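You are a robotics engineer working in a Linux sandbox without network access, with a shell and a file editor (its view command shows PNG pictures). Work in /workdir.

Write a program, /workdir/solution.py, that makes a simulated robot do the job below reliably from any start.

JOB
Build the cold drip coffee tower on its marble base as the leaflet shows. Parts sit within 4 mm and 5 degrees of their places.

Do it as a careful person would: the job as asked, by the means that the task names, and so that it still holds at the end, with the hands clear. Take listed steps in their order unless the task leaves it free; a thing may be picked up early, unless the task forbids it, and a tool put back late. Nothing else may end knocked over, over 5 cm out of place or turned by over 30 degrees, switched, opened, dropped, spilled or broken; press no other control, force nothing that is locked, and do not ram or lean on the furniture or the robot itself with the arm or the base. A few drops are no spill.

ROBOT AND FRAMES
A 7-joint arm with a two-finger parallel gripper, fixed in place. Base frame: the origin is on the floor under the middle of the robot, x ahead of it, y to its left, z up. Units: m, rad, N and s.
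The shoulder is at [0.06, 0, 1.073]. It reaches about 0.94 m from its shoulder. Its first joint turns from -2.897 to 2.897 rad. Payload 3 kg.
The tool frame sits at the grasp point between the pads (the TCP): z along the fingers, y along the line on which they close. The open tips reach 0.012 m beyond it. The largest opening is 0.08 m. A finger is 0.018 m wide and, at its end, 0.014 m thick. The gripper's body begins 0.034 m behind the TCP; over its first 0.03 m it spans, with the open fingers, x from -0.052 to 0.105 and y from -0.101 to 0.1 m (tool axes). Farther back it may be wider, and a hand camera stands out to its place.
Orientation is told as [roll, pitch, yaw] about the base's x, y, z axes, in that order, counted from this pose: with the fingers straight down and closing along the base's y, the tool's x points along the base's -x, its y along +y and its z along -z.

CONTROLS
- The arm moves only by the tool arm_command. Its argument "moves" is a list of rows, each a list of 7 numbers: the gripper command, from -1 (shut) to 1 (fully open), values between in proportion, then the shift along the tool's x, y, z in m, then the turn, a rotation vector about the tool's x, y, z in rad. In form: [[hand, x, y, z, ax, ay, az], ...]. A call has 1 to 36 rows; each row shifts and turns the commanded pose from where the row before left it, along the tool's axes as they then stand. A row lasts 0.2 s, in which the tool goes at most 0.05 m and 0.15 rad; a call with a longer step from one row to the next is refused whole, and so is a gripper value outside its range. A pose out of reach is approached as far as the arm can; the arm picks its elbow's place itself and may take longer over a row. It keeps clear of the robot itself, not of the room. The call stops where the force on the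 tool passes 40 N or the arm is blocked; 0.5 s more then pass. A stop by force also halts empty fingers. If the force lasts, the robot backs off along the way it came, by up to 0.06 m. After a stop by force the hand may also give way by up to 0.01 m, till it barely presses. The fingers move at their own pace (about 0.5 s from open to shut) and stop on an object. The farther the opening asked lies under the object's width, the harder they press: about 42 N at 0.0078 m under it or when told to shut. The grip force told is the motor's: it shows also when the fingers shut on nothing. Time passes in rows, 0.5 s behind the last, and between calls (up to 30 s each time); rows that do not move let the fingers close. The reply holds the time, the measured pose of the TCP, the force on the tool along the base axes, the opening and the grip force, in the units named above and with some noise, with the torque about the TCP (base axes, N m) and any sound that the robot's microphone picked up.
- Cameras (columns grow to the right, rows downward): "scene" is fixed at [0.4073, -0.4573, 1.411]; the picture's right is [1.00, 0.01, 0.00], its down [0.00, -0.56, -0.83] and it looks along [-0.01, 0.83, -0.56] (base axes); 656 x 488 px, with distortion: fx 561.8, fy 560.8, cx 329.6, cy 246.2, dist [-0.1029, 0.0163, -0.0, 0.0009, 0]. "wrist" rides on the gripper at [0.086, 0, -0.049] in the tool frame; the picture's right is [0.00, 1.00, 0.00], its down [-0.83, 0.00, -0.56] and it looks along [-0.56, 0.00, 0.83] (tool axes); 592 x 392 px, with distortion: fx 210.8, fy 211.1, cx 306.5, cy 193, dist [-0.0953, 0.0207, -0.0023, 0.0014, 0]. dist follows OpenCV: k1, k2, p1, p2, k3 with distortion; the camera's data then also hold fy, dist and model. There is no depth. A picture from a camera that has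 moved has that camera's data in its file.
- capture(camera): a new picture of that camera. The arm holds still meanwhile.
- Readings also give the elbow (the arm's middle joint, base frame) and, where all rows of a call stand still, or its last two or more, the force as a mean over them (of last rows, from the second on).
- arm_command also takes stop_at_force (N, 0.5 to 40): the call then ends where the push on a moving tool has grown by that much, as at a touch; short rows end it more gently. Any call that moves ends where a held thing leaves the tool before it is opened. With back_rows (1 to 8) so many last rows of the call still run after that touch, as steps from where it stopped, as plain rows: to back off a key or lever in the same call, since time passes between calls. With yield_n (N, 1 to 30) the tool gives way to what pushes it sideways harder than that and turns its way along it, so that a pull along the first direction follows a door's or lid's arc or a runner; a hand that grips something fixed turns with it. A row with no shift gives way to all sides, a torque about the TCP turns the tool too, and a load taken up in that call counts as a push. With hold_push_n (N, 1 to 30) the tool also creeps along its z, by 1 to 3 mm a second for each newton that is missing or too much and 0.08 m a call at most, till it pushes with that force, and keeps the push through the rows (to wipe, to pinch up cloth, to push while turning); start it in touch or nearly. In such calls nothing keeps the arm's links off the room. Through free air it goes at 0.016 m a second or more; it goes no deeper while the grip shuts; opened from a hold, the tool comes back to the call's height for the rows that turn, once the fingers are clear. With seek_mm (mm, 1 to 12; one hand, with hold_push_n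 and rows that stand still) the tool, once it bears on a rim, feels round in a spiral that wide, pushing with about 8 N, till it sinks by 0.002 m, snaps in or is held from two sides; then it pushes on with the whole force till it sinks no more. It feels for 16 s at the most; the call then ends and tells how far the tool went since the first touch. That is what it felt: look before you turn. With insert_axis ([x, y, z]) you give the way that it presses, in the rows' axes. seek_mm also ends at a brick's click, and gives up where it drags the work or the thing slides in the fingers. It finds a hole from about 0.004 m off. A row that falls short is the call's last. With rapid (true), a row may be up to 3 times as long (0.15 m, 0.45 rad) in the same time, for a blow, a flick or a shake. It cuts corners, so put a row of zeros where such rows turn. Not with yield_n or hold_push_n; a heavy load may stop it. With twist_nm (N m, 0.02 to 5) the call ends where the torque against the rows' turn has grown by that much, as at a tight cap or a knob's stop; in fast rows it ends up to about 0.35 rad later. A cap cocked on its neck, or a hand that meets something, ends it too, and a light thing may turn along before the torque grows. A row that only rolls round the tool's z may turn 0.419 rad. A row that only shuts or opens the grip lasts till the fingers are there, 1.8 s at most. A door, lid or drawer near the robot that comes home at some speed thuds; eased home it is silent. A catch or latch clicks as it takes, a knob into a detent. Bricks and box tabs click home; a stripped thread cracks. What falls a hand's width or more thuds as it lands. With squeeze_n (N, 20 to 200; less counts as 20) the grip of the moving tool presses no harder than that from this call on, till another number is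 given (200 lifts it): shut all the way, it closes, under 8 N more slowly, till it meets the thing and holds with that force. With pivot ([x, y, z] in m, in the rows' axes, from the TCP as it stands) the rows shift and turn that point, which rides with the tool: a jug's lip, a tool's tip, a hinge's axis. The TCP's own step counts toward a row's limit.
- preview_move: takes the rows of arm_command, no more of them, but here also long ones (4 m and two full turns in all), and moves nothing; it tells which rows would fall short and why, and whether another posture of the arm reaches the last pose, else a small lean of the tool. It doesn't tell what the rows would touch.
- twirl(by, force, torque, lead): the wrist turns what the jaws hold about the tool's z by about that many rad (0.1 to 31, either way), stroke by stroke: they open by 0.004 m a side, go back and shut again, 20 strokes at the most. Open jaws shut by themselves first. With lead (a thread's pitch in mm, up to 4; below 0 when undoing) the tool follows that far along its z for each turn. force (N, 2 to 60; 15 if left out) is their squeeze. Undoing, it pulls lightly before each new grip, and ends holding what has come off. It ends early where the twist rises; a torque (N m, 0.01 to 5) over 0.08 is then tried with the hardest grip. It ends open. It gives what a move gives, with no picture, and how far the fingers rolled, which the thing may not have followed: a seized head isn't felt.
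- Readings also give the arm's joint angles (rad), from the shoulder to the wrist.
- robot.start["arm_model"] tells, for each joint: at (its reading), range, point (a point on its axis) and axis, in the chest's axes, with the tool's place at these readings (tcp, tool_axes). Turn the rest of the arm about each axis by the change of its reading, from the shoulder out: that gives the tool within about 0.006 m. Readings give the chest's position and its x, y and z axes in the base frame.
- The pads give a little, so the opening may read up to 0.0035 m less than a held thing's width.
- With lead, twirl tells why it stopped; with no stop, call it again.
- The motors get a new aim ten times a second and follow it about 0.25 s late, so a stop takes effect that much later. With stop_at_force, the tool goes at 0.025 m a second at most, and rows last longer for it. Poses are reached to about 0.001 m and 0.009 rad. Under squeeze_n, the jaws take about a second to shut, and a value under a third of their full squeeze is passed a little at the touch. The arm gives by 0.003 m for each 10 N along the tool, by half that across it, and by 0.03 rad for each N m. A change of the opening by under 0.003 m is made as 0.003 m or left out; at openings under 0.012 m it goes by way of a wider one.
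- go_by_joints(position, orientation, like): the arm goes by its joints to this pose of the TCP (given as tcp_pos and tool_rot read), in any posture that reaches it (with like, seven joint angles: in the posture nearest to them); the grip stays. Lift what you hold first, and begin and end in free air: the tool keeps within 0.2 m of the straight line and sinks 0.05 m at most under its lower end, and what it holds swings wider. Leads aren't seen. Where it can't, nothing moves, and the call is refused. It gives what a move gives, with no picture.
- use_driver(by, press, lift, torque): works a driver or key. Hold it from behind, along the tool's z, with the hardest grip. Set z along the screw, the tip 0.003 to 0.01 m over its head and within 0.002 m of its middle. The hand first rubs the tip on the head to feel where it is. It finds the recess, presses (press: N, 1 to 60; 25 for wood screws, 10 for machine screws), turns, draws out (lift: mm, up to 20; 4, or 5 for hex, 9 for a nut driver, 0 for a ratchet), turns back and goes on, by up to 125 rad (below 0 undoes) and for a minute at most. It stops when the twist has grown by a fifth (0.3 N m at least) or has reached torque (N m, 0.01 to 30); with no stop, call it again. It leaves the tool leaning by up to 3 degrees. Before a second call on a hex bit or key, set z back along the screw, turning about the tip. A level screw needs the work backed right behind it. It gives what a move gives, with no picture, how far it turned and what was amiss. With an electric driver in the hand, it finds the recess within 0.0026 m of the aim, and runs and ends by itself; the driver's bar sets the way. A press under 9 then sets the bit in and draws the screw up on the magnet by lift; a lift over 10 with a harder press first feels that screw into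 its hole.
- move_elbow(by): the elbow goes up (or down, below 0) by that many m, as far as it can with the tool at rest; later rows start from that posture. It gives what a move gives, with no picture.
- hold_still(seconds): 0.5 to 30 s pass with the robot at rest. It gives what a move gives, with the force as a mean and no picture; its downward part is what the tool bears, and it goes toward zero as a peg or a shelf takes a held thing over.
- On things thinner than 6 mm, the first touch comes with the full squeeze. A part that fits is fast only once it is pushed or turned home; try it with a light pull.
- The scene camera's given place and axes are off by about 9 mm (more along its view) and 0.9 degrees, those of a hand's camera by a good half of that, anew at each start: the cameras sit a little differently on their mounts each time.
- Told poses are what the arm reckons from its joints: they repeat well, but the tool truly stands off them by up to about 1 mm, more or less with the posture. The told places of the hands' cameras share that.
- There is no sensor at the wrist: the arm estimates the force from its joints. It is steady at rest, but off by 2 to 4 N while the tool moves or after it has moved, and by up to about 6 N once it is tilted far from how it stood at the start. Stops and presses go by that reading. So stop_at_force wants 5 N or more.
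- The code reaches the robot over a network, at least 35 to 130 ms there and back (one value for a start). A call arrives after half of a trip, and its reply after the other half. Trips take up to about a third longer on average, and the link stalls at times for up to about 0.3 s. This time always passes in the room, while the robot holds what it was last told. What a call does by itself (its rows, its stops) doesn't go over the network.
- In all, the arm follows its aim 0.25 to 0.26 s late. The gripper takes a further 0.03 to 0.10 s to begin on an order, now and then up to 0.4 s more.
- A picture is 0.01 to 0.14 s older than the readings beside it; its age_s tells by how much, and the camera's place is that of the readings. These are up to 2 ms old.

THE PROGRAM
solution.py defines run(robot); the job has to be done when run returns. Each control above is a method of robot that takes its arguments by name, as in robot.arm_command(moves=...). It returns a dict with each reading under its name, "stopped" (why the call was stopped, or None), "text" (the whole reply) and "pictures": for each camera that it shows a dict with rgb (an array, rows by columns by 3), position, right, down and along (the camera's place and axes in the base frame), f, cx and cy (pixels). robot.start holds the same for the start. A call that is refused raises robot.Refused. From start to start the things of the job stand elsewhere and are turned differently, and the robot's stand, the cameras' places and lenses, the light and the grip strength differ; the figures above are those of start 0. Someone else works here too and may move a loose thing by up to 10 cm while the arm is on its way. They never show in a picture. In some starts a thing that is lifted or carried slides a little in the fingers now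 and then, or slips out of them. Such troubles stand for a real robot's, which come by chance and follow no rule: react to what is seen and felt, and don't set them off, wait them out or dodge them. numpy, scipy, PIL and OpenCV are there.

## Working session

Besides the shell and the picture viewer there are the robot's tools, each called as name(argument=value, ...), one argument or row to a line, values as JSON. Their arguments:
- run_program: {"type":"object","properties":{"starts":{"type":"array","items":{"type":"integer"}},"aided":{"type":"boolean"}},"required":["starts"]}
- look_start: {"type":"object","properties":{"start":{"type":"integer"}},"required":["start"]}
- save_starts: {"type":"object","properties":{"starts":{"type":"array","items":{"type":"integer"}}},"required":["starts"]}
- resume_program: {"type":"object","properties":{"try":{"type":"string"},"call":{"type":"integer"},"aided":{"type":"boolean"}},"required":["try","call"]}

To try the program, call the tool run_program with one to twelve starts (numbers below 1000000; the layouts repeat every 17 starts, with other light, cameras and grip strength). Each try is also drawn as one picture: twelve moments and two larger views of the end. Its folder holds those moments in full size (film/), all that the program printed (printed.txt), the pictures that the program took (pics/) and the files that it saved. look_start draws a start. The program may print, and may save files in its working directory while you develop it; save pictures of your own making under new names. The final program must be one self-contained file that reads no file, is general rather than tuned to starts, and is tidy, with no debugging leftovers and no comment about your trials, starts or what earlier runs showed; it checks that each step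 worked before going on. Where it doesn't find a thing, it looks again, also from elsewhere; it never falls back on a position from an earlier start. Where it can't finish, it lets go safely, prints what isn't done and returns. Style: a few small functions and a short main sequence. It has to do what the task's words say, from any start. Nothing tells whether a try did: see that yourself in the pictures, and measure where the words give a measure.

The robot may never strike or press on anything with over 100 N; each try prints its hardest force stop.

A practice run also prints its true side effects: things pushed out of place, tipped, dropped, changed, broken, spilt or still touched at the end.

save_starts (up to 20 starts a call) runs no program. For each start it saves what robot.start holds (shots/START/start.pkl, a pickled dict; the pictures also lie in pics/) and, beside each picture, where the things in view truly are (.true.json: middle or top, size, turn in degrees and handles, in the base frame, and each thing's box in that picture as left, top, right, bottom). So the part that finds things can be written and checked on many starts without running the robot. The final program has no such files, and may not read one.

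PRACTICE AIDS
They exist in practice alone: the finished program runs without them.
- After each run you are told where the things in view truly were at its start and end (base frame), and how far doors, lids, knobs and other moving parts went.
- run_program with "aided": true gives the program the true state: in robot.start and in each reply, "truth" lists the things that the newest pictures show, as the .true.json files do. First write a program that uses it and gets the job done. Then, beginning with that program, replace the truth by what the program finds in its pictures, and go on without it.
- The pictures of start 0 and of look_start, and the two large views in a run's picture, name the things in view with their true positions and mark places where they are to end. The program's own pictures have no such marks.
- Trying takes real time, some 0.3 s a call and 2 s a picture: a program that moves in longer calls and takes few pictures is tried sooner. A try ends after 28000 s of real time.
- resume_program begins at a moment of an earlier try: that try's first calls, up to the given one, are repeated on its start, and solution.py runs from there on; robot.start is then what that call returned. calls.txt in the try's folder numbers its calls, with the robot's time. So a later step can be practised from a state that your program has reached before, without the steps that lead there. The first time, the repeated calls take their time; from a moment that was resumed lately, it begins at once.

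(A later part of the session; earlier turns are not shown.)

View /workdir/tmp/p1.png

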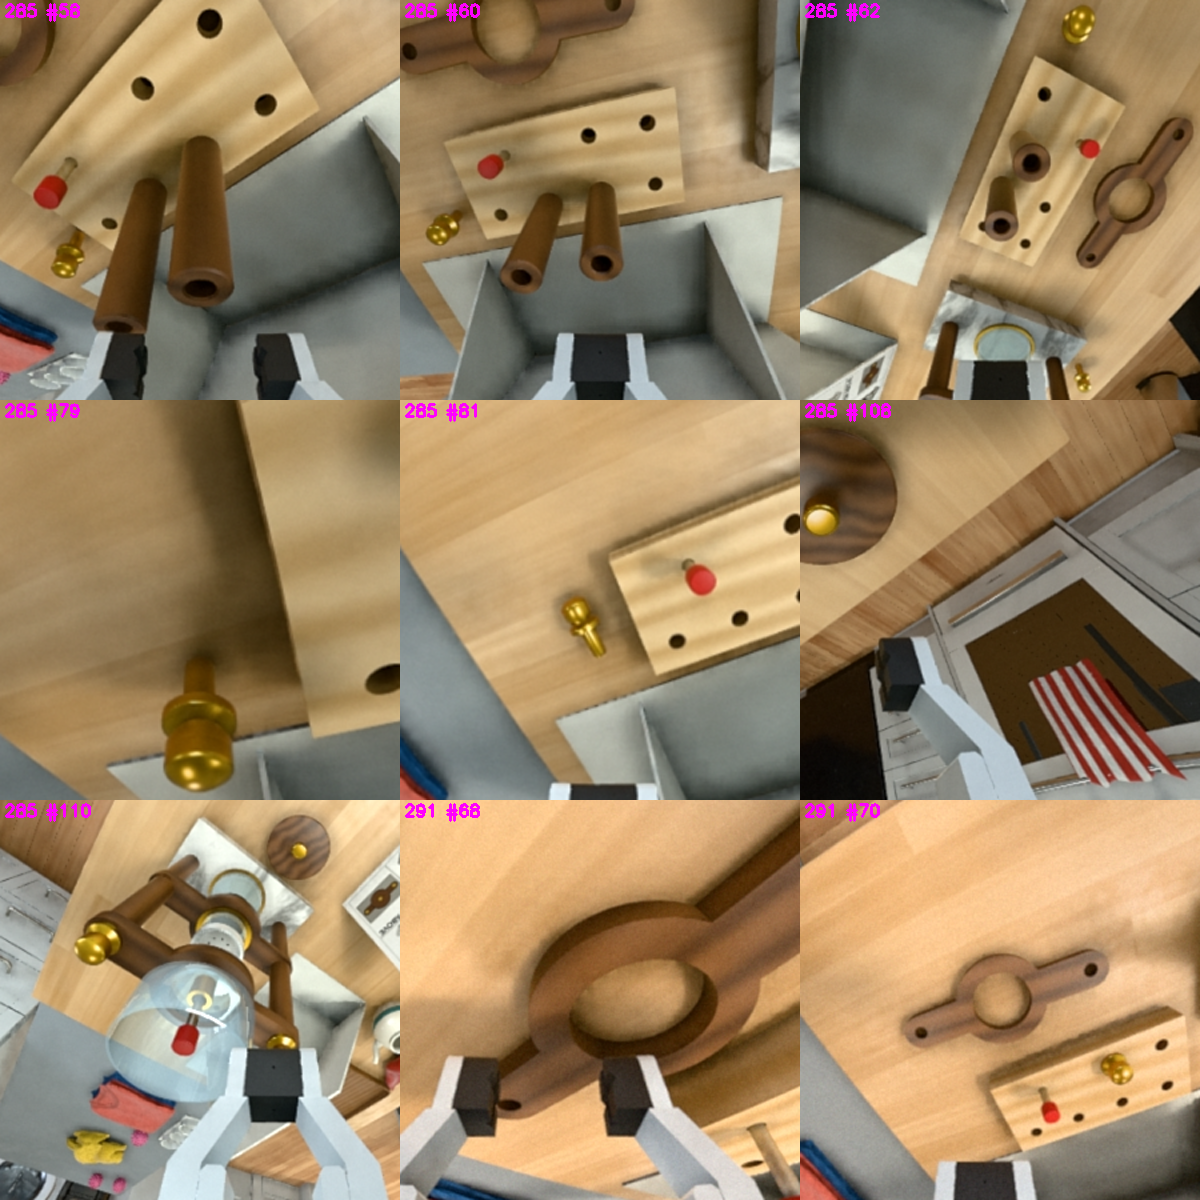

